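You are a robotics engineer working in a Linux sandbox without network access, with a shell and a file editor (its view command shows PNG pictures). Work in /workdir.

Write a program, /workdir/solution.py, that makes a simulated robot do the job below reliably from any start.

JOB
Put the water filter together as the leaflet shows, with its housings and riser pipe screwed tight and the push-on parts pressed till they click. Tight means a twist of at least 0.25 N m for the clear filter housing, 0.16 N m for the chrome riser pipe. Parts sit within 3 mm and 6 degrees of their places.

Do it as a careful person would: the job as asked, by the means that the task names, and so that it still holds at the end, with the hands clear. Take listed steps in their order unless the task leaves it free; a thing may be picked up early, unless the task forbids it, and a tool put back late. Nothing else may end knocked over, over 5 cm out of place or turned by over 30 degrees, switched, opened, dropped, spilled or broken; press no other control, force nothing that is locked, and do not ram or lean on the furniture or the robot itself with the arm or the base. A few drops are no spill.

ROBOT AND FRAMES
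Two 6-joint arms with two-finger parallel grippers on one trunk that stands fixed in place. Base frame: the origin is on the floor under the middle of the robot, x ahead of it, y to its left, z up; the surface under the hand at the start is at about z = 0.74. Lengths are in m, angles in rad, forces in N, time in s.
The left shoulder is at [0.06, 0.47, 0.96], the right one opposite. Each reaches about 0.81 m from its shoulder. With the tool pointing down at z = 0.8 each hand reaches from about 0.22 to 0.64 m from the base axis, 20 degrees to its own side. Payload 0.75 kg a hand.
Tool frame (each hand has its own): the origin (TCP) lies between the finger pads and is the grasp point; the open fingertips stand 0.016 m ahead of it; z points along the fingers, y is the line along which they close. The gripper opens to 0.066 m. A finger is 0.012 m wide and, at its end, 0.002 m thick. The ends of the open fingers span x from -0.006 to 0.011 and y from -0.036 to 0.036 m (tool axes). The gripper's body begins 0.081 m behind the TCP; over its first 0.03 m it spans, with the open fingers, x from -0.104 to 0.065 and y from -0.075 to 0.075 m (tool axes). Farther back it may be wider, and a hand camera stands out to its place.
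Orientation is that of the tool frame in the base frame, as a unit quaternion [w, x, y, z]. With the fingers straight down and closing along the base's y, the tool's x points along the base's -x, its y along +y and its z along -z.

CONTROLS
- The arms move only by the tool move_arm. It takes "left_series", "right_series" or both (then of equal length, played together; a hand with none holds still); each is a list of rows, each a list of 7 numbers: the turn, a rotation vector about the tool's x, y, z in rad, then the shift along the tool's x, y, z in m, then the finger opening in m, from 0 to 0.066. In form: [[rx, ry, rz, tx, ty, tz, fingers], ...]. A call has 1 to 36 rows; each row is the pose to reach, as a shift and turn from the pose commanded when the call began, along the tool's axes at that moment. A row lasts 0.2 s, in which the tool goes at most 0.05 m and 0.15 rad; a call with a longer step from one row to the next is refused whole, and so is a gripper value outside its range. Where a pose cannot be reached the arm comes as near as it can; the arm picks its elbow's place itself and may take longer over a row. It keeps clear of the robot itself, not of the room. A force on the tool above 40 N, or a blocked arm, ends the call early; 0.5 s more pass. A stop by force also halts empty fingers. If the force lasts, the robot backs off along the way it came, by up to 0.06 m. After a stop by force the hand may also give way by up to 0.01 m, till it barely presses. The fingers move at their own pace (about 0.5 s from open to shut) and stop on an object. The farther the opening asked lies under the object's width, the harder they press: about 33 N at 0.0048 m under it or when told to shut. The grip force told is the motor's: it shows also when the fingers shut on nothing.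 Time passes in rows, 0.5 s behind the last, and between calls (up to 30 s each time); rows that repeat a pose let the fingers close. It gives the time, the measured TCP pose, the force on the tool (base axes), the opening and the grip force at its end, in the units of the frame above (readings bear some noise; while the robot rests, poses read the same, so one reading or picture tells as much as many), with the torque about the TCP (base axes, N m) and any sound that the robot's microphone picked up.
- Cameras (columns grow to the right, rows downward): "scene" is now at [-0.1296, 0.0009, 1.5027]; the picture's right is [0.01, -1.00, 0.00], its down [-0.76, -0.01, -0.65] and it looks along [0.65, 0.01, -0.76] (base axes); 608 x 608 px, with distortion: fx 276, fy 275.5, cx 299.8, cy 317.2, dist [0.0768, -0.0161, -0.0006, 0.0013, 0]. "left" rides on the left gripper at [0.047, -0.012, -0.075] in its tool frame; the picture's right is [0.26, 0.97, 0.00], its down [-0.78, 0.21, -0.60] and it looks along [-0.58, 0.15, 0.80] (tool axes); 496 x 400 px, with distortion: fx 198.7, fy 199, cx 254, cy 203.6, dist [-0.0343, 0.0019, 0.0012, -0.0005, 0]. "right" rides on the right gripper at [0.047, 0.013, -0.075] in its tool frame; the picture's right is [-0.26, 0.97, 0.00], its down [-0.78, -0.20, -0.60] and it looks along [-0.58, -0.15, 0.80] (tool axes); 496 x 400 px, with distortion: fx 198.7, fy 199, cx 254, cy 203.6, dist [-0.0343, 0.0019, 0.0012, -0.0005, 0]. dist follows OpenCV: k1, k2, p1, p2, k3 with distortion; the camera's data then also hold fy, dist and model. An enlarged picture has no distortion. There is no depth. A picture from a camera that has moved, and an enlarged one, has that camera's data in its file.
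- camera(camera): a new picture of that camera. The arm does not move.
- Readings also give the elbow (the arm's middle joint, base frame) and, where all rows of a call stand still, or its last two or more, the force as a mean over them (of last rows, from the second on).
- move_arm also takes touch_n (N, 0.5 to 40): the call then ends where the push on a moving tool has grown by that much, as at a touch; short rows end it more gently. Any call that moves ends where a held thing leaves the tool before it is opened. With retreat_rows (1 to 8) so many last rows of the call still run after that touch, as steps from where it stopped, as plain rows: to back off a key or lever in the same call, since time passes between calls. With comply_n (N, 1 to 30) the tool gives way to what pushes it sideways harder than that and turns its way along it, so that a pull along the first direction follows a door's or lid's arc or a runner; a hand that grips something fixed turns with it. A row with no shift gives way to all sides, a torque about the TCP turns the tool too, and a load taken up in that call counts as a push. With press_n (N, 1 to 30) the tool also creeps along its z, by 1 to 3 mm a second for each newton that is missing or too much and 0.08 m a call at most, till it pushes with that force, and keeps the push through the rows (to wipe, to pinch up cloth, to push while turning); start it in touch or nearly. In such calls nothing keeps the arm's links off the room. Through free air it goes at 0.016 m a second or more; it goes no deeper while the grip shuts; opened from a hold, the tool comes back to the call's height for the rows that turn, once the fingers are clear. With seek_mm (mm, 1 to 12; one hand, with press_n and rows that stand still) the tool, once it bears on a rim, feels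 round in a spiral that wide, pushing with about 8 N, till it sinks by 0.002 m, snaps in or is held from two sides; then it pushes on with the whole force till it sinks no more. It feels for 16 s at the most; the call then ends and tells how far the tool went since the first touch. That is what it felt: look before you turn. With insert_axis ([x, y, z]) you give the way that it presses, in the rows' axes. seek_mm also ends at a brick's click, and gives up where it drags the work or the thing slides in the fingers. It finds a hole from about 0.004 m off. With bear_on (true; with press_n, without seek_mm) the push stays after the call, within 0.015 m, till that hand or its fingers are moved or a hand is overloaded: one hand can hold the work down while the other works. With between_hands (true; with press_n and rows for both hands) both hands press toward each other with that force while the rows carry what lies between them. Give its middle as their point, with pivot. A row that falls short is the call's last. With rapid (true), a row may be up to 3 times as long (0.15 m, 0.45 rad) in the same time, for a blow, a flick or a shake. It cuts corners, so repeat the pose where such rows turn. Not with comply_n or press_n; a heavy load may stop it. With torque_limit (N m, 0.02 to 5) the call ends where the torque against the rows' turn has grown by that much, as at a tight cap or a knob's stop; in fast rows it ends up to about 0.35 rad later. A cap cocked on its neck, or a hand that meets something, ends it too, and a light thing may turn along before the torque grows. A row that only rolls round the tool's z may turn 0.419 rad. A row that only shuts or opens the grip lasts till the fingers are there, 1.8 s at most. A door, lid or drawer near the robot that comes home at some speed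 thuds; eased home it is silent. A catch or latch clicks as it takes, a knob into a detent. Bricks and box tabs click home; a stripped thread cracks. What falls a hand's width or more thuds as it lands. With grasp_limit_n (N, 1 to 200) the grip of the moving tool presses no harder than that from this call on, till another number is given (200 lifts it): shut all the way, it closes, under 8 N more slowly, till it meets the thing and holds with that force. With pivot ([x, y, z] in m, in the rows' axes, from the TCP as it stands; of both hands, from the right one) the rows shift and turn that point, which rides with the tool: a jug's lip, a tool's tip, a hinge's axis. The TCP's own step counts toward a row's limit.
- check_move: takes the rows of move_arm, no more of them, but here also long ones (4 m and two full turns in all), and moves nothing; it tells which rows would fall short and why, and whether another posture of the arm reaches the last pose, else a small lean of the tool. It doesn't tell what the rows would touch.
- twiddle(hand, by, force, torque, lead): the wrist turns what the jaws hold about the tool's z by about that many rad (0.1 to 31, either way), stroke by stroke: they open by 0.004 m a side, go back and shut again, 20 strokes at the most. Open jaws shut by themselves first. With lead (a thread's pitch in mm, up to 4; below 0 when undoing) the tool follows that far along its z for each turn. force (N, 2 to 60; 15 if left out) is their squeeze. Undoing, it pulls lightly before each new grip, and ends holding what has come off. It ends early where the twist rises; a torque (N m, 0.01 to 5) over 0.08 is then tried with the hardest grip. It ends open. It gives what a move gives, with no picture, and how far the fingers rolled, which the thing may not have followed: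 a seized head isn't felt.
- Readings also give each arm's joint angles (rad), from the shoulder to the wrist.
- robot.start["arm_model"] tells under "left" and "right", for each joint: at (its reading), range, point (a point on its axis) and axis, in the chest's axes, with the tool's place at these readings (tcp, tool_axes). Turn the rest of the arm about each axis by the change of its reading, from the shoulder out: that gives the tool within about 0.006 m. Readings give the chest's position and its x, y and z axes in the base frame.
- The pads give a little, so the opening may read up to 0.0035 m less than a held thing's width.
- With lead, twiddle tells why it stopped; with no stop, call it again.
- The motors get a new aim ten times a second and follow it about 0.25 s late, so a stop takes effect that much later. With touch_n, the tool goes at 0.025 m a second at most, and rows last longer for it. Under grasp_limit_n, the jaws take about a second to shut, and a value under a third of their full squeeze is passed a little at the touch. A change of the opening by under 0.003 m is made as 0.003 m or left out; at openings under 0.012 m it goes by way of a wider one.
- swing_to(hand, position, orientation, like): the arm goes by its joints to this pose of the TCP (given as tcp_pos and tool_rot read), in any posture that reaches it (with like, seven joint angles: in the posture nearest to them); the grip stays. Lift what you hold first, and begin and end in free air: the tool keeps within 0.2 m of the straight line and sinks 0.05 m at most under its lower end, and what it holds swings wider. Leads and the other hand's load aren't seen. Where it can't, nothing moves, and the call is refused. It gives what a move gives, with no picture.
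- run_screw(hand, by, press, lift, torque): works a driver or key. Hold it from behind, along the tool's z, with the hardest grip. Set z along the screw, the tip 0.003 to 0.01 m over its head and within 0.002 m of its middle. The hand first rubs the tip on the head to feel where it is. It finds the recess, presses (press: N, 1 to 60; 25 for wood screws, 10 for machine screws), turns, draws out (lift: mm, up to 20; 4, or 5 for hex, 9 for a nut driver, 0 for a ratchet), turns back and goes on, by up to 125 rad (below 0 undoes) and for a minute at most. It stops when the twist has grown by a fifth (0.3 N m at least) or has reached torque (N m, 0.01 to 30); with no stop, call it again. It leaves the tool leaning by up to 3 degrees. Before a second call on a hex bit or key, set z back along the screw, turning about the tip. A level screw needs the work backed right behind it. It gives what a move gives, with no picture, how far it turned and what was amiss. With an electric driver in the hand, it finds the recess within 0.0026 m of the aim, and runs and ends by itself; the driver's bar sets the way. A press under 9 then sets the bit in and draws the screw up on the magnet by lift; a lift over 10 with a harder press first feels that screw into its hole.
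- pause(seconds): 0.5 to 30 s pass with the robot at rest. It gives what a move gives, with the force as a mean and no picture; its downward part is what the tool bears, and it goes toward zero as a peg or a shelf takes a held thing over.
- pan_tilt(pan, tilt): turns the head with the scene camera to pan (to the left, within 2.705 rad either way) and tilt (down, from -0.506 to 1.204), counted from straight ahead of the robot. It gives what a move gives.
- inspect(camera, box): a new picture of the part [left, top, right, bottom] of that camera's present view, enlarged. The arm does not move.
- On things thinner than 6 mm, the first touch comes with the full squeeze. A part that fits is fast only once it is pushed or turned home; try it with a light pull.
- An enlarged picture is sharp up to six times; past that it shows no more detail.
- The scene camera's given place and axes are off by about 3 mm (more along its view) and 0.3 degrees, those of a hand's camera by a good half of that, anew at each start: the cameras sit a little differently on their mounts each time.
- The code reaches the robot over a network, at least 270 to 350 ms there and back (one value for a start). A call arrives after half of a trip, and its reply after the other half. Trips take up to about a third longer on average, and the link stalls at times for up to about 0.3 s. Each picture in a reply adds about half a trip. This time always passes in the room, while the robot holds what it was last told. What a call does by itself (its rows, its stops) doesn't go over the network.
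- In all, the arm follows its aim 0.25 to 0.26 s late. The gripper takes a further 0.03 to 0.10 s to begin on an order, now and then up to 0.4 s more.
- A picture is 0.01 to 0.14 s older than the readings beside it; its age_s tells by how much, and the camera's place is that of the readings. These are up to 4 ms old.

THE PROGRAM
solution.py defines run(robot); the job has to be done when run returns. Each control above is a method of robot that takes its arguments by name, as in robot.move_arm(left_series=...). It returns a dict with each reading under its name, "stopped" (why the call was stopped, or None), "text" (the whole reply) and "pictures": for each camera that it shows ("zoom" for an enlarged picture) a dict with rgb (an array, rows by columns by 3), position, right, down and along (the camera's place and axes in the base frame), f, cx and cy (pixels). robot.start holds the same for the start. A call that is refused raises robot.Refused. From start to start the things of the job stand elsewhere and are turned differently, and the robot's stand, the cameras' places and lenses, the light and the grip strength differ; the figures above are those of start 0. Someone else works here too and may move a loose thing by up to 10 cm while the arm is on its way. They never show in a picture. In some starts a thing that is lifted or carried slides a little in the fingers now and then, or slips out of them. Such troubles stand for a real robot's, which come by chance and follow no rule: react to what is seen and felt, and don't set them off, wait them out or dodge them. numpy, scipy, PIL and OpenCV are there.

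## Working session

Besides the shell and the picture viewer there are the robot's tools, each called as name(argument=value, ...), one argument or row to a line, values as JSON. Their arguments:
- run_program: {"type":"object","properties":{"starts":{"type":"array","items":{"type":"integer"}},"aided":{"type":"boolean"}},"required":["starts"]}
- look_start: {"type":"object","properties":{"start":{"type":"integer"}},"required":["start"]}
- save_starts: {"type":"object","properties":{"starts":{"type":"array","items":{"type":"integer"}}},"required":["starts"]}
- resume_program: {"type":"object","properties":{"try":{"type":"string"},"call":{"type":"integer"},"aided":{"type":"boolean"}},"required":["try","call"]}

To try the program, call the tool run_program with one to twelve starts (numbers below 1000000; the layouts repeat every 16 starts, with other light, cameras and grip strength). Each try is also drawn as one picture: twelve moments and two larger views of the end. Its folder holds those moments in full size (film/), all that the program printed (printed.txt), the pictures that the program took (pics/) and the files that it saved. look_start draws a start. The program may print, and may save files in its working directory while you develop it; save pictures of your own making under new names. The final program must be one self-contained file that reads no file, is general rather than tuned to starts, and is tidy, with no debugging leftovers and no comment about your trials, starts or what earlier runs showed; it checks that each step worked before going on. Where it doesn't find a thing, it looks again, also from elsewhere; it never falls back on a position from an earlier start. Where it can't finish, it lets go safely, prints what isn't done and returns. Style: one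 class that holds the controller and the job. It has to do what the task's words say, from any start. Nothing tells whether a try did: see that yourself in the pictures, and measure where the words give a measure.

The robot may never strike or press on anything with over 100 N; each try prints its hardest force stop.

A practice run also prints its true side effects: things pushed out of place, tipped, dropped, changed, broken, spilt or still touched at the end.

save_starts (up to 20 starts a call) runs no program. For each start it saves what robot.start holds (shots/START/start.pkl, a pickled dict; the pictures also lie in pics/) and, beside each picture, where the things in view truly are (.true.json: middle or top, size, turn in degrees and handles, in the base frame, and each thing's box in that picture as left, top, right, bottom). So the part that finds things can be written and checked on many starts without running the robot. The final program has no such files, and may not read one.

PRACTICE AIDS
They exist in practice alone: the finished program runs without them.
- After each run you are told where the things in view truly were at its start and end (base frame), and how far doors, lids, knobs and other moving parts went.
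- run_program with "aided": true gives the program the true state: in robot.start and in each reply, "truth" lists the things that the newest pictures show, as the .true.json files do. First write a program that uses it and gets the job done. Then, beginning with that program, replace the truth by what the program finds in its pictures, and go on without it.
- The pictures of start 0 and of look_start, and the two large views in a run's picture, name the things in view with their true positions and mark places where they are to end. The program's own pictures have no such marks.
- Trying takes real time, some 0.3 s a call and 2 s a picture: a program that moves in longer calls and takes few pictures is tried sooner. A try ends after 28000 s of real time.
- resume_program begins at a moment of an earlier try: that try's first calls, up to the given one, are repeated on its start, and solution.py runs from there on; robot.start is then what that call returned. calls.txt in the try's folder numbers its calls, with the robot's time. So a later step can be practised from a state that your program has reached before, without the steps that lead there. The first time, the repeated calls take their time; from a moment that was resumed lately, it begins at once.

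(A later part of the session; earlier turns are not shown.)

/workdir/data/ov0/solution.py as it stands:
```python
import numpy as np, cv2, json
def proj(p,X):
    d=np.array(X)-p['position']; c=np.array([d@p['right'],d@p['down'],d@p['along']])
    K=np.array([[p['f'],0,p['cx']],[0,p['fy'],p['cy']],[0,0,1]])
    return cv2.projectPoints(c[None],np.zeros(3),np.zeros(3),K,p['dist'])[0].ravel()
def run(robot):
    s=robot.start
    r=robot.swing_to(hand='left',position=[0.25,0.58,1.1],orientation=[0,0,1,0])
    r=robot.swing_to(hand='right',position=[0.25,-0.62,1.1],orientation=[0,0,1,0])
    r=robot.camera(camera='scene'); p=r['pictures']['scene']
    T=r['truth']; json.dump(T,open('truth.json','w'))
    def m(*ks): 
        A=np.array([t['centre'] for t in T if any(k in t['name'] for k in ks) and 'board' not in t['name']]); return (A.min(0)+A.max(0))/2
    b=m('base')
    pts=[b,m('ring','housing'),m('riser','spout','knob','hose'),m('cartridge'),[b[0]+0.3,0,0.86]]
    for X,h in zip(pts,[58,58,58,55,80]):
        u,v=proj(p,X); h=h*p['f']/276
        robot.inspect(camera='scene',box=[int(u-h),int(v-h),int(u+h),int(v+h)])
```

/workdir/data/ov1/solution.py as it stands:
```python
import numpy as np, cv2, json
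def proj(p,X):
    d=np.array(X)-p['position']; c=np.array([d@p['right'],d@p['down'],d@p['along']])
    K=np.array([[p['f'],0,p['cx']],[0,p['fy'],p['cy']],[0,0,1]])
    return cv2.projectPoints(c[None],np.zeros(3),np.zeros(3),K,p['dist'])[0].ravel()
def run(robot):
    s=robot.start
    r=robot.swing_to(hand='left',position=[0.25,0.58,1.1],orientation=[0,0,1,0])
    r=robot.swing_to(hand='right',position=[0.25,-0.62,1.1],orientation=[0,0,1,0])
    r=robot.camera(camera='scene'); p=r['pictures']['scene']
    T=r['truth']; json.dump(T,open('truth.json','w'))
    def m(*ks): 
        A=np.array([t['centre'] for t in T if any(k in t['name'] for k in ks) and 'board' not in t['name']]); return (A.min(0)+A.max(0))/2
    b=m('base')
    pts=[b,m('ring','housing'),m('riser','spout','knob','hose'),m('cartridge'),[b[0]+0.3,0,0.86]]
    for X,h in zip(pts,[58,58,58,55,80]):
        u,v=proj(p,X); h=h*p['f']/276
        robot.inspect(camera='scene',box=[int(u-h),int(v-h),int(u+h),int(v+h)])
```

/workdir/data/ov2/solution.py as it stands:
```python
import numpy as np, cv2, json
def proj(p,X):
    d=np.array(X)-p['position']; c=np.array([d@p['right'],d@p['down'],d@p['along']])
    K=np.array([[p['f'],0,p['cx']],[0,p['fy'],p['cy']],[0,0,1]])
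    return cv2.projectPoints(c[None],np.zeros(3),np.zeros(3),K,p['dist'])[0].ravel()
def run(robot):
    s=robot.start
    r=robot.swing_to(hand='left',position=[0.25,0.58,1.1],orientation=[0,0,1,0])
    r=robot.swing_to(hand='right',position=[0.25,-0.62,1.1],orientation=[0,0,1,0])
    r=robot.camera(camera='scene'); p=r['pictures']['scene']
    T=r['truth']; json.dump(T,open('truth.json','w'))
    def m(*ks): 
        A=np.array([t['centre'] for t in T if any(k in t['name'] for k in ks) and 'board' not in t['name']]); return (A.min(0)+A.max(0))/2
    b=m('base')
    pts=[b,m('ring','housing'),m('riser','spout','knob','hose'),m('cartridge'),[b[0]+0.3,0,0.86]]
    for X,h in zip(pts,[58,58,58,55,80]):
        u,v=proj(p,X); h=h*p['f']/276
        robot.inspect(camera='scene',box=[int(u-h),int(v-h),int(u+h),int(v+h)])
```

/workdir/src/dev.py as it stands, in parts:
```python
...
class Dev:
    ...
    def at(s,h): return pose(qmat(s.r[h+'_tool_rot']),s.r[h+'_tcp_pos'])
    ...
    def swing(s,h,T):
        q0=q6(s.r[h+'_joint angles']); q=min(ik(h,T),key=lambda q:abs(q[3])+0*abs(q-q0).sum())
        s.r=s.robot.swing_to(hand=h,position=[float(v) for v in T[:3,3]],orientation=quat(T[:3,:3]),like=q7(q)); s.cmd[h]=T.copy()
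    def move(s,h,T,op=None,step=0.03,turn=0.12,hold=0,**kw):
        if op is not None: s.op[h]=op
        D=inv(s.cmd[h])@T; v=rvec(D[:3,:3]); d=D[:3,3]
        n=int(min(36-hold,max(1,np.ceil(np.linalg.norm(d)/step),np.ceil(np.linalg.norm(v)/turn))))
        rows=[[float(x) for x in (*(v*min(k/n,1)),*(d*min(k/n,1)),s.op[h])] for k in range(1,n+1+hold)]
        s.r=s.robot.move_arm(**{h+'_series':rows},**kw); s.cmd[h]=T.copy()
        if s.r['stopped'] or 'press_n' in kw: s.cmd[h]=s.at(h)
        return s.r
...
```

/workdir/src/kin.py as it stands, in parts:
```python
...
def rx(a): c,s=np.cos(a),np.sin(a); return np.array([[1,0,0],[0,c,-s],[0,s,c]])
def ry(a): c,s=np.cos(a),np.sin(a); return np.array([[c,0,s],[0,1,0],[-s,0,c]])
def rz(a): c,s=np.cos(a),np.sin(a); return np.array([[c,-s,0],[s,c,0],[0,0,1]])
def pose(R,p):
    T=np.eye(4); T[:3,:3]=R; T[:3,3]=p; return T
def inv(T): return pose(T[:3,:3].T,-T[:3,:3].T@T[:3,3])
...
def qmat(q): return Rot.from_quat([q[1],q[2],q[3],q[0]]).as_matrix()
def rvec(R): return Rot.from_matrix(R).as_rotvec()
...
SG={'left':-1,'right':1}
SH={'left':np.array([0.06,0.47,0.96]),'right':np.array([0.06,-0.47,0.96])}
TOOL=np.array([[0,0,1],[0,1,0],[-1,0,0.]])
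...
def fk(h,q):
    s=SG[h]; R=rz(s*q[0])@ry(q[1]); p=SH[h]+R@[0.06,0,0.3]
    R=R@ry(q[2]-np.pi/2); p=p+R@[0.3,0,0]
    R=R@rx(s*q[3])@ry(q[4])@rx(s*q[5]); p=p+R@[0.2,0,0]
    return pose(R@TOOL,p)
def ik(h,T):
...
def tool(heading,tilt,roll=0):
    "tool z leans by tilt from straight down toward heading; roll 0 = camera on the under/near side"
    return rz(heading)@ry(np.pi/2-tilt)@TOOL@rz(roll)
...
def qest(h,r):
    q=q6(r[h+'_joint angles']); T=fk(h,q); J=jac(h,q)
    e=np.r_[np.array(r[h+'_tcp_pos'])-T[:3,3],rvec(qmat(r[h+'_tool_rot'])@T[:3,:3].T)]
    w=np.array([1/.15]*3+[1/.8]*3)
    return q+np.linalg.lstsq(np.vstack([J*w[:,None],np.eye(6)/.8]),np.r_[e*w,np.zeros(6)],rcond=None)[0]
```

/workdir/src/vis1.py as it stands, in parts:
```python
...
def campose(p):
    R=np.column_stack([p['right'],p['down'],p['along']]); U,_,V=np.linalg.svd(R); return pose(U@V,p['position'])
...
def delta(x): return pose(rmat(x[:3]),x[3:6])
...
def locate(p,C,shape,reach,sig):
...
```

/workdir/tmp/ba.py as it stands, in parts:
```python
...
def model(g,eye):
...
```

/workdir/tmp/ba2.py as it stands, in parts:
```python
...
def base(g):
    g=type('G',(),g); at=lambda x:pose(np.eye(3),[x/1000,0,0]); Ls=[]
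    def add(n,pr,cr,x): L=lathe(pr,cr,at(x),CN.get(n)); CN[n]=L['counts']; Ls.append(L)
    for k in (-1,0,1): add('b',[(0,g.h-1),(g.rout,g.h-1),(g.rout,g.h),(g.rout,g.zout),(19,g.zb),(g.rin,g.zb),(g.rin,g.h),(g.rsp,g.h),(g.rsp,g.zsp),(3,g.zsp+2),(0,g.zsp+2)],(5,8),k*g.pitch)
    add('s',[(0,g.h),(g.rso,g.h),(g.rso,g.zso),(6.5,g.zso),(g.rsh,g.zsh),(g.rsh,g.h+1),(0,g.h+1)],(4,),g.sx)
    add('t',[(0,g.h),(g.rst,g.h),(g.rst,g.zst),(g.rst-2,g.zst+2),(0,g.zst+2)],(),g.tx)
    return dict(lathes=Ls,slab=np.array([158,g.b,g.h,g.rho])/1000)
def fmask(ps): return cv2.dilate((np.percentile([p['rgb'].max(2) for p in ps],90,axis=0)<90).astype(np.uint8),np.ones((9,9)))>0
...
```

View /workdir/tmp/a.png

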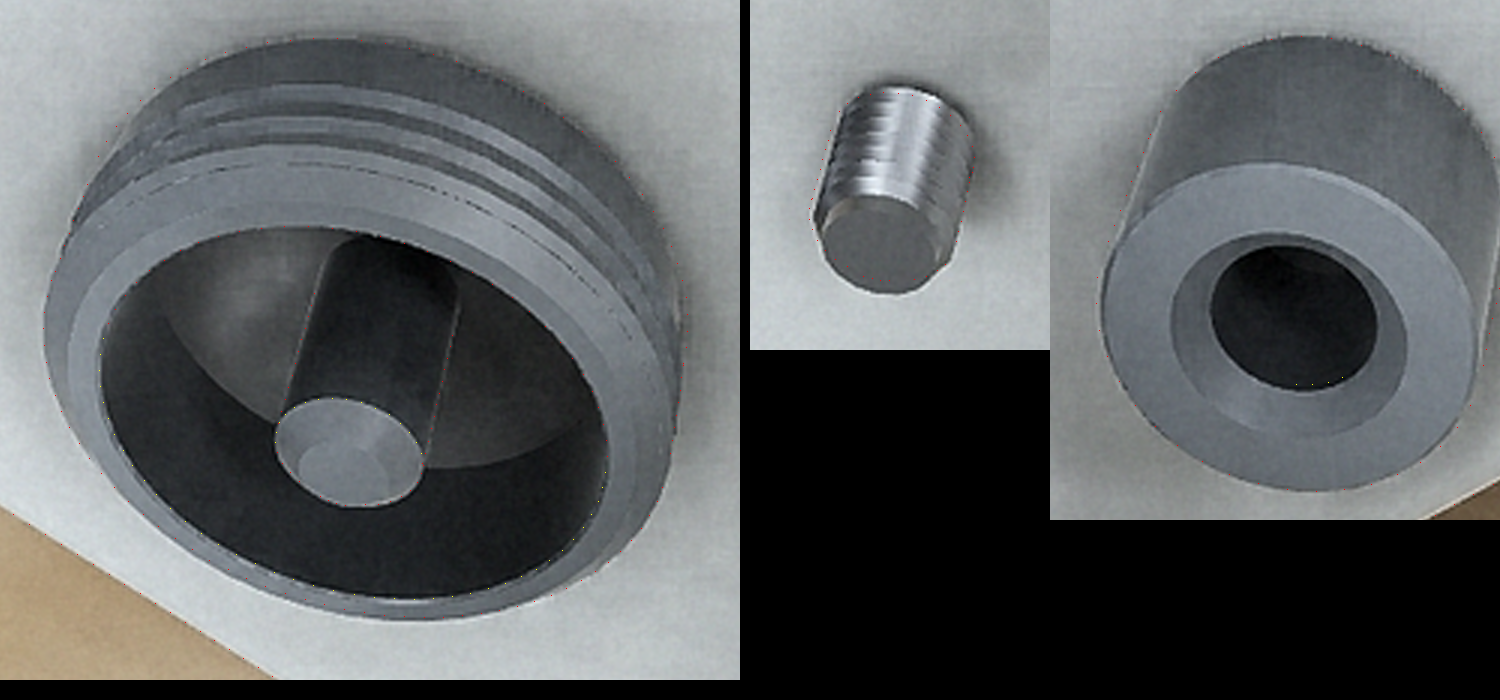

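```bash
cd /workdir; cat > tmp/cal1.py <<'EOF'
import sys; sys.path.insert(0,'/workdir/tmp')
from ba2 import *
G=dict(pitch=78,h=32.1,rin=17.16,zb=43.8,rout=21.34,zout=42,rsp=4.96,zsp=46,sx=-136,rso=9.91,rsh=4.42,zsh=42.2,zso=44,tx=138,rst=5.11,zst=40,rho=7.7,b=45.22)
sh=base(G)
st=int(sys.argv[1]); L=pickle.load(open(f'/workdir/data/exp3_{st}.pkl','rb'))
t=[t for t in L[0][4] if 'base' in t['name']][0]; B=pose(rz(np.radians(t['yaw'])),[*t['centre'][:2],.74])
z=L[0][3]['pictures']['zoom']; C,sc,n,_=locate(z,inv(campose(z))@B,sh,30,np.array([.006]*3+[.004]*3)); Bs=campose(z)@C
print('scene',sc,n,(Bs[:3,3]-B[:3,3])*1e3,np.degrees(rvec(Bs[:3,:3]@B[:3,:3].T)))
out=[]
for h in SG:
    V=[l for l in L[1:] if l[1]==h and l[4] is not None]; mask=fmask([l[4] for l in V])
    for l in V:
        p=l[4]; p['mask']=mask; C,sc,n,cov=locate(p,inv(campose(p))@B,sh,36,np.array([.05]*3+[.007]*3))
        Tr=pose(qmat(l[3][h+'_tool_rot']),l[3][h+'_tcp_pos']); q=qest(h,l[3])
        out.append(dict(h=h,q=q,Tr=Tr,cam=campose(p),C=C,sc=sc,n=n,cov=cov,cmd=l[2],r={k:v for k,v in l[3].items() if k!='pictures'}))
        p.pop('feat'); p.pop(('grad',2))
pickle.dump((B,Bs,out),open(f'/workdir/data/cal_{st}.pkl','wb'))
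print([(round(o['sc']/max(o['n'],1),2),o['n']) for o in out])
EOF
python3 tmp/cal1.py 0 & python3 tmp/cal1.py 22; wait
```

```text
scene 168.14755552238358 262 [-7.32  0.96 -0.69] [0.01 0.16 0.64]
[(np.float64(0.6), 255), (np.float64(0.45), 249), (np.float64(0.58), 265), (np.float64(0.57), 271), (np.float64(0.64), 138), (np.float64(0.64), 140), (np.float64(0.6), 169), (np.float64(0.6), 175), (np.float64(0.62), 273), (np.float64(0.64), 274), (np.float64(0.61), 240), (np.float64(0.59), 245), (np.float64(0.61), 199), (np.float64(0.62), 193), (np.float64(0.61), 223), (np.float64(0.62), 211), (np.float64(0.64), 162), (np.float64(0.64), 162), (np.float64(0.56), 238), (np.float64(0.6), 257), (np.float64(0.6), 265), (np.float64(0.61), 271), (np.float64(0.61), 191), (np.float64(0.63), 192), (np.float64(0.62), 248), (np.float64(0.62), 248), (np.float64(0.63), 270), (np.float64(0.64), 272), (np.float64(0.59), 261), (np.float64(0.6), 257), (np.float64(0.61), 302), (np.float64(0.62), 308), (np.float64(0.61), 214), (np.float64(0.61), 206), (np.float64(0.6), 256), (np.float64(0.6), 262), (np.float64(0.63), 139), (np.float64(0.63), 154), (np.float64(0.64), 227), (np.float64(0.64), 244), (np.float64(0.5), 258), (np.float64(0.48), 265), (np.float64(0.46), 239), (np.float64(0.46), 239), (np.float64(0.47), 182), (np.float64(0.48), 196), (np.float64(0.45), 275), (np.float64(0.46), 274), (np.float64(0.42), 266), (np.float64(0.43), 266), (np.float64(0.43), 157), (np.float64(0.45), 137), (np.float64(0.43), 230), (np.float64(0.42), 214), (np.float64(0.52), 291), (np.float64(0.48), 242), (np.float64(0.44), 208), (np.float64(0.42), 211), (np.float64(0.45), 260), (np.float64(0.46), 270), (np.float64(0.46), 233), (np.float64(0.47), 231), (np.float64(0.46), 239), (np.float64(0.44), 247), (np.float64(0.31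), 256), (np.float64(0.31), 241), (np.float64(0.45), 162), (np.float64(0.47), 158), (np.float64(0.47), 272), (np.float64(0.47), 271), (np.float64(0.55), 187), (np.float64(0.53), 185), (np.float64(0.5), 197), (np.float64(0.55), 206), (np.float64(0.45), 211), (np.float64(0.44), 212), (np.float64(0.46), 245), (np.float64(0.46), 238), (np.float64(0.42), 251), (np.float64(0.42), 252)]
scene 167.75334892505623 264 [ 3.44 -0.84 -2.41] [-0.01 -0.08  0.38]
[(np.float64(0.45), 177), (np.float64(0.45), 175), (np.float64(0.5), 217), (np.float64(0.49), 216), (np.float64(0.41), 181), (np.float64(0.39), 170), (np.float64(0.47), 240), (np.float64(0.5), 222), (np.float64(0.48), 265), (np.float64(0.5), 307), (np.float64(0.49), 276), (np.float64(0.51), 277), (np.float64(0.48), 201), (np.float64(0.48), 206), (np.float64(0.5), 208), (np.float64(0.49), 212), (np.float64(0.5), 193), (np.float64(0.5), 193), (np.float64(0.43), 237), (np.float64(0.44), 241), (np.float64(0.48), 271), (np.float64(0.46), 271), (np.float64(0.51), 304), (np.float64(0.49), 243), (np.float64(0.47), 119), (np.float64(0.49), 105), (np.float64(0.48), 237), (np.float64(0.48), 223), (np.float64(0.47), 178), (np.float64(0.46), 179), (np.float64(0.5), 273), (np.float64(0.49), 269), (np.float64(0.5), 238), (np.float64(0.5), 239), (np.float64(0.46), 141), (np.float64(0.48), 129), (np.float64(0.49), 312), (np.float64(0.49), 312), (np.float64(0.5), 271), (np.float64(0.49), 273), (np.float64(0.54), 254), (np.float64(0.56), 255), (np.float64(0.62), 201), (np.float64(0.63), 208), (np.float64(0.61), 300), (np.float64(0.61), 297), (np.float64(0.62), 244), (np.float64(0.59), 246), (np.float64(0.59), 272), (np.float64(0.59), 274), (np.float64(0.62), 173), (np.float64(0.62), 168), (np.float64(0.6), 262), (np.float64(0.6), 263), (np.float64(0.61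), 260), (np.float64(0.6), 255), (np.float64(0.6), 247), (np.float64(0.6), 243), (np.float64(0.56), 246), (np.float64(0.58), 231), (np.float64(0.56), 234), (np.float64(0.57), 238), (np.float64(0.61), 246), (np.float64(0.6), 248), (np.float64(0.6), 306), (np.float64(0.6), 302), (np.float64(0.61), 305), (np.float64(0.56), 251), (np.float64(0.59), 273), (np.float64(0.59), 274), (np.float64(0.59), 255), (np.float64(0.59), 256), (np.float64(0.62), 185), (np.float64(0.64), 182), (np.float64(0.57), 248), (np.float64(0.58), 252), (np.float64(0.6), 222), (np.float64(0.6), 227), (np.float64(0.64), 285), (np.float64(0.64), 278)]
```

```bash
cd /workdir; cat > tmp/cal2.py <<'EOF'
import sys; sys.path.insert(0,'/workdir/src')
from vis1 import *
import pickle
from scipy.optimize import least_squares
np.set_printoptions(precision=2,suppress=True,linewidth=190)
def frames(h,q):
    s=SG[h]; ax=[];pt=[]; R=rz(s*q[0]); ax+=[np.array([0,0,s]),R[:,1]]; pt+=[SH[h],SH[h]]; R=R@ry(q[1]); p=SH[h]+R@[0.06,0,0.3]
    ax+=[R[:,1]]; pt+=[p]; e=p; R=R@ry(q[2]-np.pi/2); p=p+R@[.3,0,0]; ax+=[s*R[:,0]]; R=R@rx(s*q[3]); ax+=[R[:,1]]; R=R@ry(q[4]); ax+=[s*R[:,0]]; pt+=[p]*3
    return np.array(ax),np.array(pt),R@rx(s*q[5])@TOOL
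def grav(h,q,cx=-.01):
    ax,pt,R=frames(h,q); g=np.array([0,0,-9.81]); M=[(.8,pt[1]+.75*(pt[2]-pt[1]),1),(.75,pt[2]+.62*(pt[3]-pt[2]),2),(.85,pt[3]+R@[cx,0,.085],5)]
    return np.array([sum(ax[j]@np.cross(c-pt[j],m*g) for m,c,k in M if k>=j) for j in range(6)])
def load(st,h):
    B,Bs,out=pickle.load(open(f'/workdir/data/cal_{st}.pkl','rb')); O=[o for o in out if o['h']==h and o['sc']/o['n']>.35]
    Tc=[inv(fk(h,o['q']))@o['cam'] for o in O]; Tc=pose(Rot.from_matrix([T[:3,:3] for T in Tc]).mean().as_matrix(),np.mean([T[:3,3] for T in Tc],0))
    for o in O:
        o['q']=min(ik(h,o['cam']@inv(Tc)),key=lambda q:abs(q-o['q']).sum()); o['g']=grav(h,o['q']); o['qc']=min(ik(h,o['cmd']),key=lambda q:abs(q-o['q']).sum())
    return B,Tc,O
def fit(st,h,model,n,show=False,pw=None):
    B,Tc,O=load(st,h)
    def parts(x):
        Bx=pose(rz(x[0])@B[:3,:3],B[:3,3]+x[1:4]); Tx=Tc@delta(x[4:10]); return Bx,Tx,[fk(h,o['q']+x[10:16]+model(o,x[16:])) for o in O]
    def err(x):
        Bx,Tx,F=parts(x); E=[]
        for o,T in zip(O,F): D=o['C']@inv(inv(T@Tx)@Bx); E.append(np.r_[rvec(D[:3,:3]),D[:3,3]])
        return np.array(E)
    Ws=[np.linalg.cholesky(np.linalg.inv(o['cov']*9+np.diag([.001]*3+[.0002]*3)**2)).T for o in O]
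    def res(x): return np.r_[np.concatenate([W@e for W,e in zip(Ws,err(x))]),x[:4]/[.005,.0003,.0003,.001],x[4:10]/([.004]*3+[.002]*3),x[10:16]/.05,x[16:]/.1]
    r=least_squares(res,np.zeros(16+n),loss='soft_l1',x_scale=.01); x=r.x; Bx,Tx,F=parts(x)
    Tt=[Bx@inv(o['C'])@inv(Tx) for o in O]
    dp=np.array([(t[:3,3]-T[:3,3])*1e3 for t,T in zip(Tt,F)]); dq=np.array([(min(ik(h,t),key=lambda q:abs(q-o['q']).sum())-o['q']) for t,o in zip(Tt,O)])*1e3
    rq=dq-np.array([x[10:16]+model(o,x[16:]) for o in O])*1e3
    print(st,h,'cost %.0f'%r.cost,'base',x[:4]*1e3,'cam',x[4:10]*1e3,'\n   off',x[10:16]*1e3,'par',x[16:]*1e3,'\n   rms pos',dp.std(0),'rms q',rq.std(0))
    return O,dq,rq,dp
if __name__=='__main__':
    for st in (0,22):
        for h in SG:
            fit(st,h,lambda o,x:0,0)
            O,dq,rq,dp=fit(st,h,lambda o,x:np.r_[0,x]*o['g'],5)
            if st==0 and h=='left':
                for o,a,b in list(zip(O,dq,rq))[:40]: print(o['q'],o['g'][1:],a.round(0),b.round(0))
EOF
python3 tmp/cal2.py
```

```text
0 left cost 57 base [10.39 -5.98  0.7   0.73] cam [-1.76  1.07  0.92 -0.49  0.18  2.84] 
   off [-7.11 -4.04  7.48  6.32 24.67 -2.54] par [] 
   rms pos [0.33 0.39 0.59] rms q [1.53 4.35 6.52 2.7  6.05 2.9 ]
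0 left cost 53 base [12.6  -4.04  0.65  0.03] cam [-1.78  1.23  1.04 -0.49  0.18  2.77] 
   off [-9.58  5.17  6.07  6.17 25.46 -2.88] par [-0.45 -1.4  -3.66  4.6   3.34] 
   rms pos [0.36 0.4  0.61] rms q [1.41 4.56 7.09 2.61 6.17 3.07]
[0.69 0.84 0.85 0.01 1.52 2.17] [ 9.44  3.75  0.06 -0.09 -0.  ] [ -8.   8. -13.   4.  36.  -1.] [  2.   7. -14.  -2.  11.   2.]
[0.66 0.83 0.87 0.02 1.51 2.16] [ 9.39  3.74  0.06 -0.09 -0.01] [ -3. -10.  11.  -7.  16.   1.] [  7. -11.  11. -13.  -9.   4.]
[ 0.79  0.58  1.22 -0.01  1.41 -1.52] [ 8.35  3.72 -0.07 -0.04  0.01] [ -8.   8. -11.   5.  35.  -1.] [  2.   7. -12.  -1.  10.   2.]
[ 0.77  0.58  1.2   0.02  1.42 -1.55] [ 8.38  3.76 -0.09 -0.03  0.  ] [ -9.  10. -14.   6.  37.  -1.] [  1.   8. -14.  -1.  12.   2.]
[ 1.01  0.71  1.2  -0.63  1.35 -0.15] [ 8.88  3.67  0.37 -0.05 -0.04] [ -7.  12. -15.   2.  39.  -6.] [  3.  11. -16.  -3.  14.  -3.]
[ 1.01  0.7   1.21 -0.64  1.37 -0.15] [ 8.85  3.67  0.37 -0.06 -0.04] [ -7.  12. -16.   1.  41.  -7.] [  3.  11. -17.  -4.  16.  -4.]
[0.79 0.53 1.21 0.13 1.47 1.62] [ 8.15  3.76 -0.01 -0.05 -0.01] [-6. -1.  3.  2. 24.  3.] [ 4. -3.  2. -5. -1.  6.]
[0.78 0.49 1.26 0.16 1.47 1.62] [ 7.92  3.75 -0.03 -0.06 -0.01] [-7. -1.  4.  3. 23.  1.] [ 3. -3.  3. -4. -2.  4.]
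[0.83 0.69 0.92 0.03 1.52 1.07] [9.04 3.91 0.05 0.05 0.  ] [ -9.   7. -12.   5.  35.  -1.] [  1.   6. -13.  -1.   9.   2.]
[0.83 0.68 0.97 0.03 1.48 1.08] [8.99 3.91 0.05 0.05 0.  ] [-9.  1.  1.  6. 23. -2.] [ 0. -0.  1. -0. -2.  1.]
[ 0.92  0.26  1.7  -0.17  0.93 -1.69] [ 6.67  3.75  0.01  0.16 -0.02] [-5.  5. -2. -1. 30.  6.] [ 5.  3. -3. -7.  4.  9.]
[ 0.91  0.23  1.75 -0.2   0.88 -1.66] [ 6.49  3.73  0.03  0.18 -0.02] [-5.  3. -0. -2. 28.  8.] [ 5.  1. -1. -8.  2. 11.]
[ 0.53  0.33  1.85  0.81  0.65 -0.52] [ 6.86  3.56 -0.25  0.13  0.04] [-9. -1.  4.  6. 23. -1.] [ 1. -3.  3. -1. -3.  2.]
[ 0.53  0.33  1.88  0.88  0.61 -0.59] [ 6.82  3.51 -0.24  0.11  0.04] [-9. -1.  3.  7. 25. -2.] [ 0. -3.  2. -0. -1.  1.]
[ 0.75  0.56  1.28  0.19  1.08 -2.47] [ 8.37  3.82 -0.17  0.09 -0.02] [-7.  1. -2.  1. 29.  4.] [ 3.  0. -3. -6.  3.  7.]
[ 0.77  0.57  1.28  0.18  1.08 -2.47] [ 8.4   3.8  -0.16  0.08 -0.02] [-7.  3. -3.  1. 29.  5.] [ 3.  1. -4. -6.  4.  8.]
[0.77 0.65 1.02 0.18 1.62 1.53] [ 8.69  3.75 -0.05 -0.1  -0.01] [-5.  3. -6.  1. 30.  3.] [ 4.  2. -6. -5.  5.  6.]
[0.77 0.65 1.02 0.17 1.62 1.5 ] [ 8.7   3.75 -0.04 -0.1  -0.01] [-6.  0. -0.  1. 26.  2.] [ 4. -1. -1. -5.  1.  5.]
[ 0.89  0.54  1.36  0.12  1.2  -0.54] [ 8.18  3.76 -0.11  0.1   0.01] [-7.  5. -3. -0. 28.  4.] [ 2.  3. -4. -7.  2.  7.]
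[ 0.89  0.54  1.33  0.14  1.23 -0.55] [ 8.22  3.8  -0.13  0.1   0.01] [-6.  7. -7. -0. 32.  5.] [ 4.  5. -8. -7.  6.  8.]
[0.71 0.63 1.09 0.05 1.36 1.91] [8.72 3.84 0.05 0.01 0.  ] [-7.  4. -5.  2. 30.  1.] [ 3.  3. -6. -4.  4.  3.]
[0.71 0.66 1.09 0.06 1.36 1.91] [8.79 3.81 0.04 0.   0.  ] [-7.  4. -5.  3. 29.  0.] [ 2.  3. -6. -3.  4.  3.]
[ 0.88  0.56  1.07 -0.09  1.54 -2.58] [ 8.29  3.77  0.02 -0.09  0.01] [-7. -2.  7.  3. 21.  2.] [ 3. -4.  6. -3. -4.  4.]
[ 0.85  0.56  1.08 -0.09  1.53 -2.59] [ 8.29  3.77  0.02 -0.09  0.01] [-6. -0.  2.  1. 25.  2.] [ 4. -1.  1. -5. -0.  5.]
[ 0.96  0.15  1.92 -0.28  0.73 -0.5 ] [ 5.95  3.7   0.07  0.28 -0.03] [-7.  1.  6.  1. 21.  4.] [ 2. -1.  5. -5. -5.  7.]
[ 0.96  0.14  1.94 -0.28  0.72 -0.48] [ 5.88  3.69  0.07  0.29 -0.03] [-10.   0.   6.   4.  21.  -1.] [-0. -2.  5. -2. -6.  2.]
[ 1.07  0.27  1.71 -0.36  0.73  1.06] [6.89 3.9  0.21 0.3  0.01] [-7.  5. -5.  2. 35. -1.] [ 3.  3. -6. -3.  8.  2.]
[ 1.06  0.27  1.71 -0.37  0.75  1.04] [6.88 3.89 0.21 0.28 0.01] [ -6.   8. -10.   3.  40.  -3.] [  3.   6. -10.  -2.  13.   0.]
[ 0.87  0.36  1.64  0.13  0.89 -0.97] [ 7.24  3.76 -0.12  0.22 -0.01] [-7.  4. -1.  1. 28.  3.] [ 2.  2. -2. -6.  1.  6.]
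[ 0.86  0.39  1.64  0.15  0.83 -0.97] [ 7.38  3.72 -0.13  0.24 -0.01] [-7.  3. -1.  1. 27.  3.] [ 2.  1. -2. -6.  0.  6.]
[ 0.98  0.77  0.79 -0.12  1.58 -0.71] [ 9.38  3.93  0.03  0.06 -0.01] [ -8.  12. -19.   3.  39.  -4.] [  2.  11. -19.  -3.  14.  -1.]
[ 0.98  0.77  0.84 -0.11  1.57 -0.72] [ 9.34  3.9   0.02  0.03 -0.  ] [ -8.  10. -15.   4.  36.  -4.] [  1.   9. -15.  -2.  11.  -1.]
[ 0.61  0.49  1.46  0.43  1.28 -1.06] [ 7.8   3.62 -0.32 -0.04  0.02] [-8.  3.  0.  7. 24. -2.] [ 1.  1. -1. -1. -1.  1.]
[ 0.61  0.49  1.44  0.43  1.32 -1.05] [ 7.8   3.63 -0.33 -0.05  0.03] [-8.  2.  3.  7. 21. -2.] [ 2.  0.  2. -0. -4.  1.]
[0.81 0.57 1.1  0.03 1.53 0.44] [8.48 3.89 0.01 0.04 0.  ] [ -8.   8. -11.   4.  35.   1.] [  1.   6. -12.  -2.  10.   3.]
[0.81 0.57 1.09 0.06 1.53 0.43] [ 8.48  3.89 -0.01  0.04  0.  ] [-8.  4. -4.  5. 29.  1.] [ 2.  2. -4. -2.  3.  3.]
[0.8  0.46 1.5  0.09 1.18 1.51] [7.61 3.59 0.02 0.01 0.  ] [-8.  6. -9.  4. 37.  1.] [  2.   4. -10.  -3.  11.   4.]
[0.81 0.46 1.46 0.08 1.19 1.53] [7.69 3.66 0.03 0.03 0.  ] [-9.  1.  0.  4. 28. -0.] [ 1. -1. -1. -2.  2.  3.]
[ 0.84  0.55  1.31  0.13  0.98 -0.1 ] [ 8.49  3.99 -0.07  0.28  0.01] [-7.  6. -8.  1. 34.  3.] [ 3.  5. -8. -6.  7.  6.]
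[ 0.84  0.49  1.39  0.15  0.94 -0.11] [ 8.17  3.99 -0.09  0.3   0.01] [ -7.   6. -10.   0.  35.   4.] [  3.   5. -10.  -6.   9.   7.]
0 right cost 39 base [-3.7  -0.35 -4.33  0.01] cam [-1.36 -1.15 -0.63 -1.63 -1.14 -0.85] 
   off [-12.25   2.92  -4.09  -3.63  41.09 -14.79] par [] 
   rms pos [0.54 0.82 0.9 ] rms q [ 2.37  6.55 13.32  7.98 11.5   9.32]
0 right cost 36 base [-2.77 -0.34 -3.51 -0.1 ] cam [-1.15 -1.03 -0.56 -1.61 -0.83 -1.31] 
   off [-11.56   7.41   0.61  -3.75  42.62 -15.07] par [-0.04 -2.52 -3.81 -1.54  4.06] 
   rms pos [0.57 0.73 0.87] rms q [ 2.13  6.49 13.14  8.08 11.37  9.62]
22 left cost 34 base [ 7.6  -0.43  2.48 -0.61] cam [-0.38  0.95  1.1  -0.92 -1.61  0.91] 
   off [-12.51   1.37   1.8    9.06  11.78 -23.19] par [] 
   rms pos [1.25 0.86 0.85] rms q [ 5.49  9.17 18.29 14.39 16.37 17.85]
22 left cost 33 base [ 6.75 -0.42  1.85 -0.23] cam [ 0.33  1.22  1.32 -0.97 -1.12  0.36] 
   off [-11.93   5.16   0.48   9.2   12.42 -23.39] par [-0.17 -0.42 -5.87 -1.86 -5.23] 
   rms pos [1.21 0.86 0.85] rms q [ 5.25  9.27 18.46 14.34 16.44 17.9 ]
22 right cost 29 base [-9.13 -0.32 -2.85  0.24] cam [-0.21 -0.99 -0.55 -0.64  0.37 -0.4 ] 
   off [ -5.09   8.63 -12.75 -16.55  42.64   2.71] par [] 
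   rms pos [0.57 0.28 0.4 ] rms q [2.26 3.08 5.98 4.63 4.54 4.36]
22 right cost 26 base [-8.65 -0.32 -2.49 -0.28] cam [-0.16 -0.9  -0.49 -0.64  0.08  0.11] 
   off [ -4.75  10.43  -9.65 -16.47  42.68   2.49] par [-0.16 -1.09  2.44  3.28 15.83] 
   rms pos [0.55 0.29 0.44] rms q [2.14 3.37 6.49 4.54 4.79 4.14]
```

```bash
cd /workdir
cat > tmp/fr3.py <<'EOF'
import sys; sys.path.insert(0,'/workdir/tmp')
from cal2 import *
import matplotlib; matplotlib.use('Agg'); import matplotlib.pyplot as plt
EOF
python3 tmp/fr3.py; cat src/exp4.py; head -c 3000 runs/009_start0/printed.txt
```

```text
def run(robot):
    s=Dev(robot); h='left'; np.set_printoptions(precision=1,suppress=True,linewidth=200)
    T=pose(tool(np.radians(-46),np.radians(20),0),[0.431,0.070,0.90])
    s.swing(h,T); q0=min(ik(h,T),key=lambda q:abs(q[3]))
    sc=np.array([2,6,4,3,3,3])*1e-3
    def rep(tag,qc):
        q=min(ik(h,s.at(h)),key=lambda q:abs(q-q0).sum())
        print(tag,'q',(q-q0)*1e3,'c-q',(qc-q)*1e3)
    for hold in (0,4):
      for k in [2,4,5,6,5,4,3,2,1,0,-1,-2,-3,-2,-1,0,1,2,3,4]:
        qc=q0+k*sc; s.move(h,fk(h,qc),hold=hold); rep('%2d'%k,qc)
      s.r=robot.pause(seconds=2); rep('p2',qc)
      s.r=robot.pause(seconds=5); rep('p5',qc)
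 2 q [ 2.7 17.  10.9  2.4  3.8  5.8] c-q [ 1.3 -5.  -2.9  3.6  2.2  0.2]
 4 q [ 6.7 27.5 18.8  5.9  7.9  6.8] c-q [ 1.3 -3.5 -2.8  6.1  4.1  5.2]
 5 q [ 8.9 34.6 23.2  9.6 16.5 16.9] c-q [ 1.1 -4.6 -3.2  5.4 -1.5 -1.9]
 6 q [ 9.8 35.8 31.6 12.8 14.2 21.3] c-q [ 2.2  0.2 -7.6  5.2  3.8 -3.3]
 5 q [ 9.8 38.6 30.8 11.4 17.6 15.8] c-q [  0.2  -8.6 -10.8   3.6  -2.6  -0.8]
 4 q [ 9.6 38.7 29.9 10.5 12.1 16. ] c-q [ -1.6 -14.7 -13.9   1.5  -0.1  -4. ]
 3 q [ 9.3 38.7 22.4 12.1 12.5 14.1] c-q [ -3.3 -20.7 -10.4  -3.1  -3.5  -5.1]
 2 q [ 7.7 37.2 20.2  5.2 10.5  7.2] c-q [ -3.7 -25.2 -12.2   0.8  -4.5  -1.2]
 1 q [ 4.  36.4 12.5  7.1  9.9  1.7] c-q [ -2.  -30.4  -8.5  -4.1  -6.9   1.3]
 0 q [ 1.7 32.7 13.5  0.2  2.2 -2.3] c-q [ -1.7 -32.7 -13.5  -0.2  -2.2   2.3]
-1 q [ 0.5 28.6 10.9 -3.7  1.7 -1.4] c-q [ -2.5 -34.6 -14.9   0.7  -4.7  -1.6]
-2 q [-2.9 24.7  5.4 -2.7  0.2 -6.2] c-q [ -1.1 -36.7 -13.4  -3.3  -6.2   0.2]
-3 q [ -3.3  15.3   6.1 -10.4  -5.9  -5.9] c-q [ -2.7 -33.3 -18.1   1.4  -3.1  -3.1]
-2 q [-3.2 15.9  3.1 -9.5 -6.3 -4.5] c-q [ -0.8 -27.9 -11.1   3.5   0.3  -1.5]
-1 q [-3.5 16.1  4.2 -6.1 -6.3 -5.7] c-q [  1.5 -22.1  -8.2   3.1   3.3   2.7]
 0 q [-2.6 15.1  5.8 -3.6 -1.6 -4.3] c-q [  2.6 -15.1  -5.8   3.6   1.6   4.3]
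 1 q [-2.6 15.8  7.1  1.4  1.2 -4.4] c-q [ 4.6 -9.8 -3.1  1.6  1.8  7.4]
 2 q [ 1.4 16.  14.7  3.7  2.6  5.7] c-q [ 2.6 -4.  -6.7  2.3  3.4  0.3]
 3 q [ 2.3 20.8 16.2  8.2  5.4  6.9] c-q [ 3.7 -2.8 -4.2  0.8  3.6  2.1]
 4 q [ 4.7 26.9 19.  11.1  8.6  9.2] c-q [ 3.3 -2.9 -3.   0.9  3.4  2.8]
p2 q [ 4.9 26.1 23.6 11.1  4.8  9.5] c-q [ 3.1 -2.1 -7.6  0.9  7.2  2.5]
p5 q [ 4.7 29.1 22.3 12.1  9.4  8.7] c-q [ 3.3 -5.1 -6.3 -0.1  2.6  3.3]
 2 q [ 4.5 27.9 20.6  6.3  5.9  7.1] c-q [ -0.5 -15.9 -12.6  -0.3   0.1  -1.1]
 4 q [ 4.9 27.7 24.5 12.2  4.1  8.8] c-q [ 3.1 -3.7 -8.5 -0.2  7.9  3.2]
 5 q [ 5.4 34.  24.4 14.8 12.4  8.7] c-q [ 4.6 -4.  -4.4  0.2  2.6  6.3]
 6 q [ 7.3 40.8 26.5 21.6 16.4  7.7] c-q [ 4.7 -4.8 -2.5 -3.6  1.6 10.3]
 5 q [ 8.  40.5 28.3 13.2 15.6 13. ] c-q [  2.  -10.5  -8.3   1.8  -0.6   2. ]
 4 q [ 8.2 40.6 28.7 11.3  6.8 13.4] c-q [ -0.2 -16.6 -12.7   0.7   5.2  -1.4]
 3 q [ 8.  40.5 27.  11.3  8.6 13.2] c-q [ -2.  -22.5 -15.   -2.3   0.4  -4.2]
 2 q [ 5.3 39.2 17.   5.6  7.1  8.4] c-q [ -1.3 -27.2  -9.    0.4  -1.1  -2.4]
 1 q [ 3.8 39.4 14.   6.1  9.8  6.5] c-q [ -1.8 -33.4 -10.   -3.1  -6.8  -3.5]
 0 q [ 1.9 31.  13.8  0.1  1.   4.4] c-q [ -1.9 -31.  -13.8  -0.1  -1.   -4.4]
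-1 q [ 0.3 27.8  7.9  1.2  1.2  2.1] c-q [ -2.3 -33.8 -11.9  -4.2  -4.2  -5.1]
-2 q [-1.9 22.2  3.7 -3.8 -2.1 -5.4] c-q [ -2.1 -34.2 -11.7  -2.2  -3.9  -0.6]
-3 q [ -5.3  14.    4.5  -2.7  -5.7 -10.2] c-q [ -0.7 -32.  -16.5  -6.3  -3.3   1.2]
-2 q [-5.4 14.5  1.  -3.2 -2.5 -7.4] c-q [  1.4 -26.5  -9.   -2.8  -3.5   1.4]
-1 q [-4.8 14.   4.  -3.  -3.  -4.2] c-q [  2.8 -20.   -8.   -0.   -0.    1.2]
 0 q [-5.3 12.9  7.   0.3 -4.1 -4.5] c-q [  5.3 -12.9  -7.   -0.3   4.1   4.5]
 1 q [-0.9 13.6  6.1 -0.9  2.7  1.2] c-q [ 2.9 -7.6 -2.1  3.9  0Traceback (most recent call last):
  File "/workdir/tmp/fr3.py", line 3, in <module>
    import matplotlib; matplotlib.use('Agg'); import matplotlib.pyplot as plt
    ^^^^^^^^^^^^^^^^^
ModuleNotFoundError: No module named 'matplotlib'
```

```bash
cd /workdir; cat > tmp/fr3.py <<'EOF'
import sys; sys.path.insert(0,'/workdir/tmp')
from cal2 import *
for st in (0,22):
  L=pickle.load(open(f'/workdir/data/exp3_{st}.pkl','rb'))[1:]
  for h in SG:
    R=[l for l in L if l[1]==h]; q=np.array([qest(h,l[3]) for l in R]); c=np.array([min(ik(h,l[2]),key=lambda a:abs(a-b).sum()) for l,b in zip(R,q)]); g=np.array([grav(h,a) for a in q])
    dq=np.diff(q,axis=0,prepend=q[:1]); mv=np.array([l[0]=='move' for l in R]); print(st,h)
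    for j in range(6):
        o='  j%d'%j
        for s in (1,-1):
            k=(dq[:,j]*s>.003)&mv; g0=[0,8,3.75,0,0,0][j]; A=np.c_[np.ones(k.sum()),g[k,j]-g0]; y=(c-q)[k,j]*1e3; x=np.linalg.lstsq(np.vstack([A,[0,.05]]),np.r_[y,0],rcond=None)[0]
            o+='  %+d: n%2d %6.1f slope %5.1f sd %.1f'%(s,k.sum(),*x,(y-A@x).std())
        print(o)
EOF
python3 tmp/fr3.py
```

```text
0 left
  j0  +1: n21    1.7 slope   0.0 sd 1.8  -1: n16   -1.7 slope   0.0 sd 1.2
  j1  +1: n16   -7.1 slope  -2.0 sd 8.0  -1: n21  -34.0 slope  -4.2 sd 5.1
  j2  +1: n26   -0.7 slope -16.2 sd 6.1  -1: n20  -14.5 slope   7.0 sd 6.0
  j3  +1: n31    3.9 slope  -4.4 sd 2.9  -1: n18   -3.4 slope -10.6 sd 2.9
  j4  +1: n24    5.7 slope -11.4 sd 4.9  -1: n26   -5.8 slope   1.5 sd 5.0
  j5  +1: n23    3.3 slope  11.6 sd 3.2  -1: n26   -2.1 slope  32.1 sd 3.3
0 right
  j0  +1: n14    1.3 slope   0.0 sd 1.3  -1: n20   -1.6 slope   0.0 sd 1.7
  j1  +1: n15   -5.7 slope  -1.4 sd 2.2  -1: n18  -34.8 slope  -2.9 sd 6.3
  j2  +1: n25    0.9 slope  -2.4 sd 4.6  -1: n29  -15.4 slope   5.8 sd 4.3
  j3  +1: n27    3.6 slope  -8.7 sd 3.3  -1: n27   -4.0 slope -13.1 sd 5.3
  j4  +1: n29    5.5 slope -14.3 sd 3.7  -1: n21   -5.4 slope  -5.5 sd 3.9
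  j5  +1: n22    4.4 slope  26.4 sd 5.1  -1: n28   -0.6 slope  30.9 sd 4.5
22 left
  j0  +1: n17    2.6 slope   0.0 sd 2.1  -1: n21   -1.4 slope   0.0 sd 1.8
  j1  +1: n17   -7.3 slope  -3.4 sd 3.2  -1: n22  -38.0 slope  -4.8 sd 3.6
  j2  +1: n23    4.3 slope   7.9 sd 5.4  -1: n26  -11.3 slope  -3.0 sd 8.5
  j3  +1: n32    4.1 slope -14.0 sd 3.1  -1: n16   -3.7 slope -11.2 sd 3.7
  j4  +1: n26    3.2 slope   2.4 sd 4.7  -1: n27   -5.9 slope   0.0 sd 4.2
  j5  +1: n26    3.0 slope -49.8 sd 3.7  -1: n27   -3.2 slope  37.1 sd 3.8
22 right
  j0  +1: n17    0.9 slope   0.0 sd 2.0  -1: n22   -1.5 slope   0.0 sd 1.8
  j1  +1: n13   -8.3 slope  -2.4 sd 5.2  -1: n18  -34.3 slope  -3.9 sd 4.6
  j2  +1: n25    0.7 slope -12.8 sd 7.7  -1: n19  -11.7 slope  -7.1 sd 6.2
  j3  +1: n27    4.7 slope -11.9 sd 3.1  -1: n23   -3.7 slope -15.6 sd 3.3
  j4  +1: n23    3.0 slope -17.4 sd 4.5  -1: n29   -4.1 slope -12.3 sd 5.8
  j5  +1: n21    2.2 slope -44.8 sd 5.3  -1: n28   -2.8 slope -38.7 sd 5.0
```

```bash
cd /workdir; cat > src/exp6.py <<'EOF'
def run(robot):
    s=Dev(robot); h='left'; np.set_printoptions(precision=1,suppress=True,linewidth=200)
    T=pose(tool(np.radians(-46),np.radians(20),0),[0.401,0.100,0.90])
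    s.swing(h,T); q0=min(ik(h,T),key=lambda q:abs(q[3]))
    def rep(tag,qc):
        q=qest(h,s.r); print(tag,s.r['time_s'],'c-q',(qc-q)*1e3,'pos',(s.at(h)[:3,3]-T[:3,3])*1e3)
    d=np.array([-20,-60,40,20,30,20])*1e-3
    for hold in (0,0,0,5,5,5):
        s.move(h,fk(h,q0+d),hold=hold); rep('up',q0+d)
        s.move(h,T,hold=hold); rep('dn',q0)
    for k in range(6): s.r=robot.pause(seconds=[.5,.5,1,2,4,8][k]); rep('pause',q0)
    for k in range(4): s.move(h,T); rep('same',q0)
    for k in range(3):
        s.move(h,fk(h,q0+d)); rep('up',q0+d)
        s.move(h,T,step=.003); rep('slow dn',q0)
    s.move(h,fk(h,q0+np.array([0,-.014,.004,0,0,0]))); rep('relax',q0)
    for k in range(6): s.r=robot.pause(seconds=[.5,.5,1,2,4,8][k]); rep('pause',q0)
EOF
cat src/kin.py src/dev.py src/exp6.py > solution.py
```

```text
(no output)
```

run_program(
  starts=[0],
  aided=true,
)

```text
start 0: the program ran to its end; ended at 78 s after 36 calls; force stops 0; side effects: none; picture: runs/011_start0/film.png
truly, at the start (base frame, m): white filter base middle [0.436, 0.074, 0.764], turned -168.0 degrees; red seal ring middle [0.362, 0.417, 0.757], turned 101.0 degrees; white sediment cartridge middle [0.511, -0.276, 0.788], turned 48.0 degrees; red seal ring middle [0.377, 0.34, 0.757], turned 101.0 degrees; black carbon cartridge middle [0.573, -0.324, 0.788], turned 89.0 degrees; red seal ring middle [0.391, 0.264, 0.757], turned 101.0 degrees; green mineral cartridge middle [0.632, -0.122, 0.78], turned 44.0 degrees; clear filter housing middle [0.457, 0.421, 0.774], turned -16.0 degrees; clear filter housing middle [0.505, 0.364, 0.793], turned 101.0 degrees; clear filter housing middle [0.481, 0.295, 0.774], turned 90.0 degrees; chrome riser pipe middle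 [0.441, -0.253, 0.759], turned -98.0 degrees; chrome swivel spout middle [0.387, -0.354, 0.757], turned -108.0 degrees; blue tap knob middle [0.47, -0.336, 0.756], turned 129.0 degrees; orange hose connector middle [0.49, -0.22, 0.757], turned 30.0 degrees; green housing board middle [0.446, 0.353, 0.747], turned -79.0 degrees; beige cartridge board middle [0.445, -0.275, 0.751], turned -90.0 degrees
truly, at the end (base frame, m): white filter base middle [0.436, 0.074, 0.764], turned -168.0 degrees; red seal ring middle [0.362, 0.417, 0.757], turned 101.0 degrees; white sediment cartridge middle [0.511, -0.276, 0.788], turned 48.0 degrees; red seal ring middle [0.377, 0.34, 0.757], turned 101.0 degrees; black carbon cartridge middle [0.573, -0.324, 0.788], turned 89.0 degrees; red seal ring middle [0.391, 0.264, 0.757], turned 101.0 degrees; green mineral cartridge middle [0.632, -0.122, 0.78], turned 44.0 degrees; clear filter housing middle [0.457, 0.421, 0.774], turned -16.0 degrees; clear filter housing middle [0.505, 0.364, 0.793], turned 101.0 degrees; clear filter housing middle [0.481, 0.295, 0.774], turned 90.0 degrees; chrome riser pipe middle [0.441, -0.253, 0.759], turned -98.0 degrees; chrome swivel spout middle [0.387, -0.354, 0.757], turned -108.0 degrees; blue tap knob middle [0.47, -0.336, 0.756], turned 129.0 degrees; orange hose connector middle [0.49, -0.22, 0.757], turned 30.0 degrees; green housing board middle [0.446, 0.353, 0.747], turned -79.0 degrees; beige cartridge board middle [0.445, -0.275, 0.751], turned -90.0 degrees
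up 3.0 c-q [  0.3 -30.7  -1.4  -2.7   1.1   5.5] pos [-6.8 17.3 -1.1]
dn 4.0 c-q [  0.9  -3.3 -17.1  -1.4  -6.8  -3.8] pos [-4.7  5.5 -7.8]
up 5.0 c-q [ -1.9 -32.3   4.4   1.4  -2.    0.6] pos [-6.3 16.1 -0.2]
dn 6.0 c-q [  3.3  -2.4 -17.2  -6.5  -5.4   1.4] pos [-4.2  5.7 -7.2]
up 7.0 c-q [ -1.3 -34.8   3.9  -1.9   1.8   2.9] pos [-6.1 15.7 -1.3]
dn 8.1 c-q [  1.5  -2.6 -19.9  -2.8  -1.4  -2.2] pos [-4.4  5.4 -8. ]
up 10.1 c-q [ -1.8 -30.6  -2.4  -0.3   3.8   2.2] pos [-7.1 16.6 -1.2]
dn 12.1 c-q [  3.4  -1.5 -21.8  -6.4   2.1   1.7] pos [-4.2  5.8 -7.8]
up 14.2 c-q [ -2.1 -35.9   4.2   5.   -3.5  -1.5] pos [-6.4 16.7 -2.1]
dn 16.2 c-q [  2.6  -5.7 -13.3  -1.2  -7.1  -3. ] pos [-3.3  5.3 -7.7]
up 18.2 c-q [  1.  -33.7   1.    0.3   0.2   2.5] pos [-5.9 17.5 -1.8]
dn 20.2 c-q [  4.1  -4.6 -14.6  -6.3  -5.   -0.2] pos [-3.2  5.3 -7.5]
pause 21.5 c-q [  3.6  -4.6 -14.2  -4.4  -4.3   0.3] pos [-3.   5.1 -7.4]
pause 22.9 c-q [  3.5  -5.4 -13.   -4.5  -4.6   0.2] pos [-2.9  4.9 -7.3]
pause 24.7 c-q [  3.4  -5.2 -13.   -4.2  -3.4   0.1] pos [-2.8  4.7 -7.1]
pause 27.5 c-q [  3.3  -5.8 -11.5  -4.2  -3.8   0.1] pos [-2.6  4.4 -7. ]
pause 32.3 c-q [ 3.4 -7.3 -9.7 -3.9 -3.4  0.1] pos [-2.2  4.1 -7.1]
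pause 41.2 c-q [ 3.5 -8.4 -8.6 -4.4 -2.3  1.3] pos [-1.9  3.7 -7.2]
same 42.2 c-q [ 3.5 -8.8 -8.4 -4.4 -2.3  1.3] pos [-1.9  3.7 -7.3]
same 43.2 c-q [ 3.5 -8.8 -8.4 -4.4 -2.3  1.3] pos [-1.9  3.7 -7.3]
same 44.2 c-q [ 3.5 -8.8 -8.3 -4.2 -2.3  1.3] pos [-1.8  3.7 -7.3]
same 45.2 c-q [ 3.4 -9.1 -8.2 -4.2 -2.1  1.2] pos [-1.8  3.6 -7.4]
up 46.3 c-q [  0.  -32.9   3.8   1.5  -1.9   5.4] pos [-5.8 16.9 -0.7]
slow dn 48.7 c-q [ -0.7  -4.7 -14.8   6.   -4.9 -11.1] pos [-3.8  4.8 -7.6]
up 49.7 c-q [ -3.  -31.8   2.5   6.6   0.5  -0. ] pos [-6.3 16.3 -0.4]
slow dn 52.2 c-q [  1.2  -6.2 -13.5   2.2  -7.1  -3.5] pos [-3.5  5.2 -8. ]
up 53.2 c-q [ -1.8 -33.4   1.1   3.6   2.7   2.4] pos [-6.2 16.5 -1.5]
slow dn 55.6 c-q [  3.6  -7.2 -13.2  -3.8  -3.7  -2.1] pos [-2.9  5.  -8.2]
relax 56.7 c-q [  2.4  -7.2 -12.7   2.1  -3.5   1. ] pos [-2.6  4.9 -8. ]
pause 58.0 c-q [  2.3  -7.4 -11.5   2.1  -4.2   1. ] pos [-2.5  4.7 -7.7]
pause 59.3 c-q [  2.3  -7.5 -11.   -1.6  -3.5   2. ] pos [-2.6  4.2 -7.6]
pause 61.1 c-q [  2.3  -7.2 -10.7  -1.6  -3.7   2. ] pos [-2.5  4.1 -7.3]
pause 64.0 c-q [  1.9  -6.2 -11.   -1.4  -3.2   1.8] pos [-2.6  3.9 -7. ]
pause 68.9 c-q [ 1.4 -6.2 -9.7 -0.9 -3.3  1.5] pos [-2.5  3.6 -6.6]
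pause 77.7 c-q [  1.2  -5.2 -10.   -1.3  -1.6   1.5] pos [-2.5  3.4 -6. ]
```

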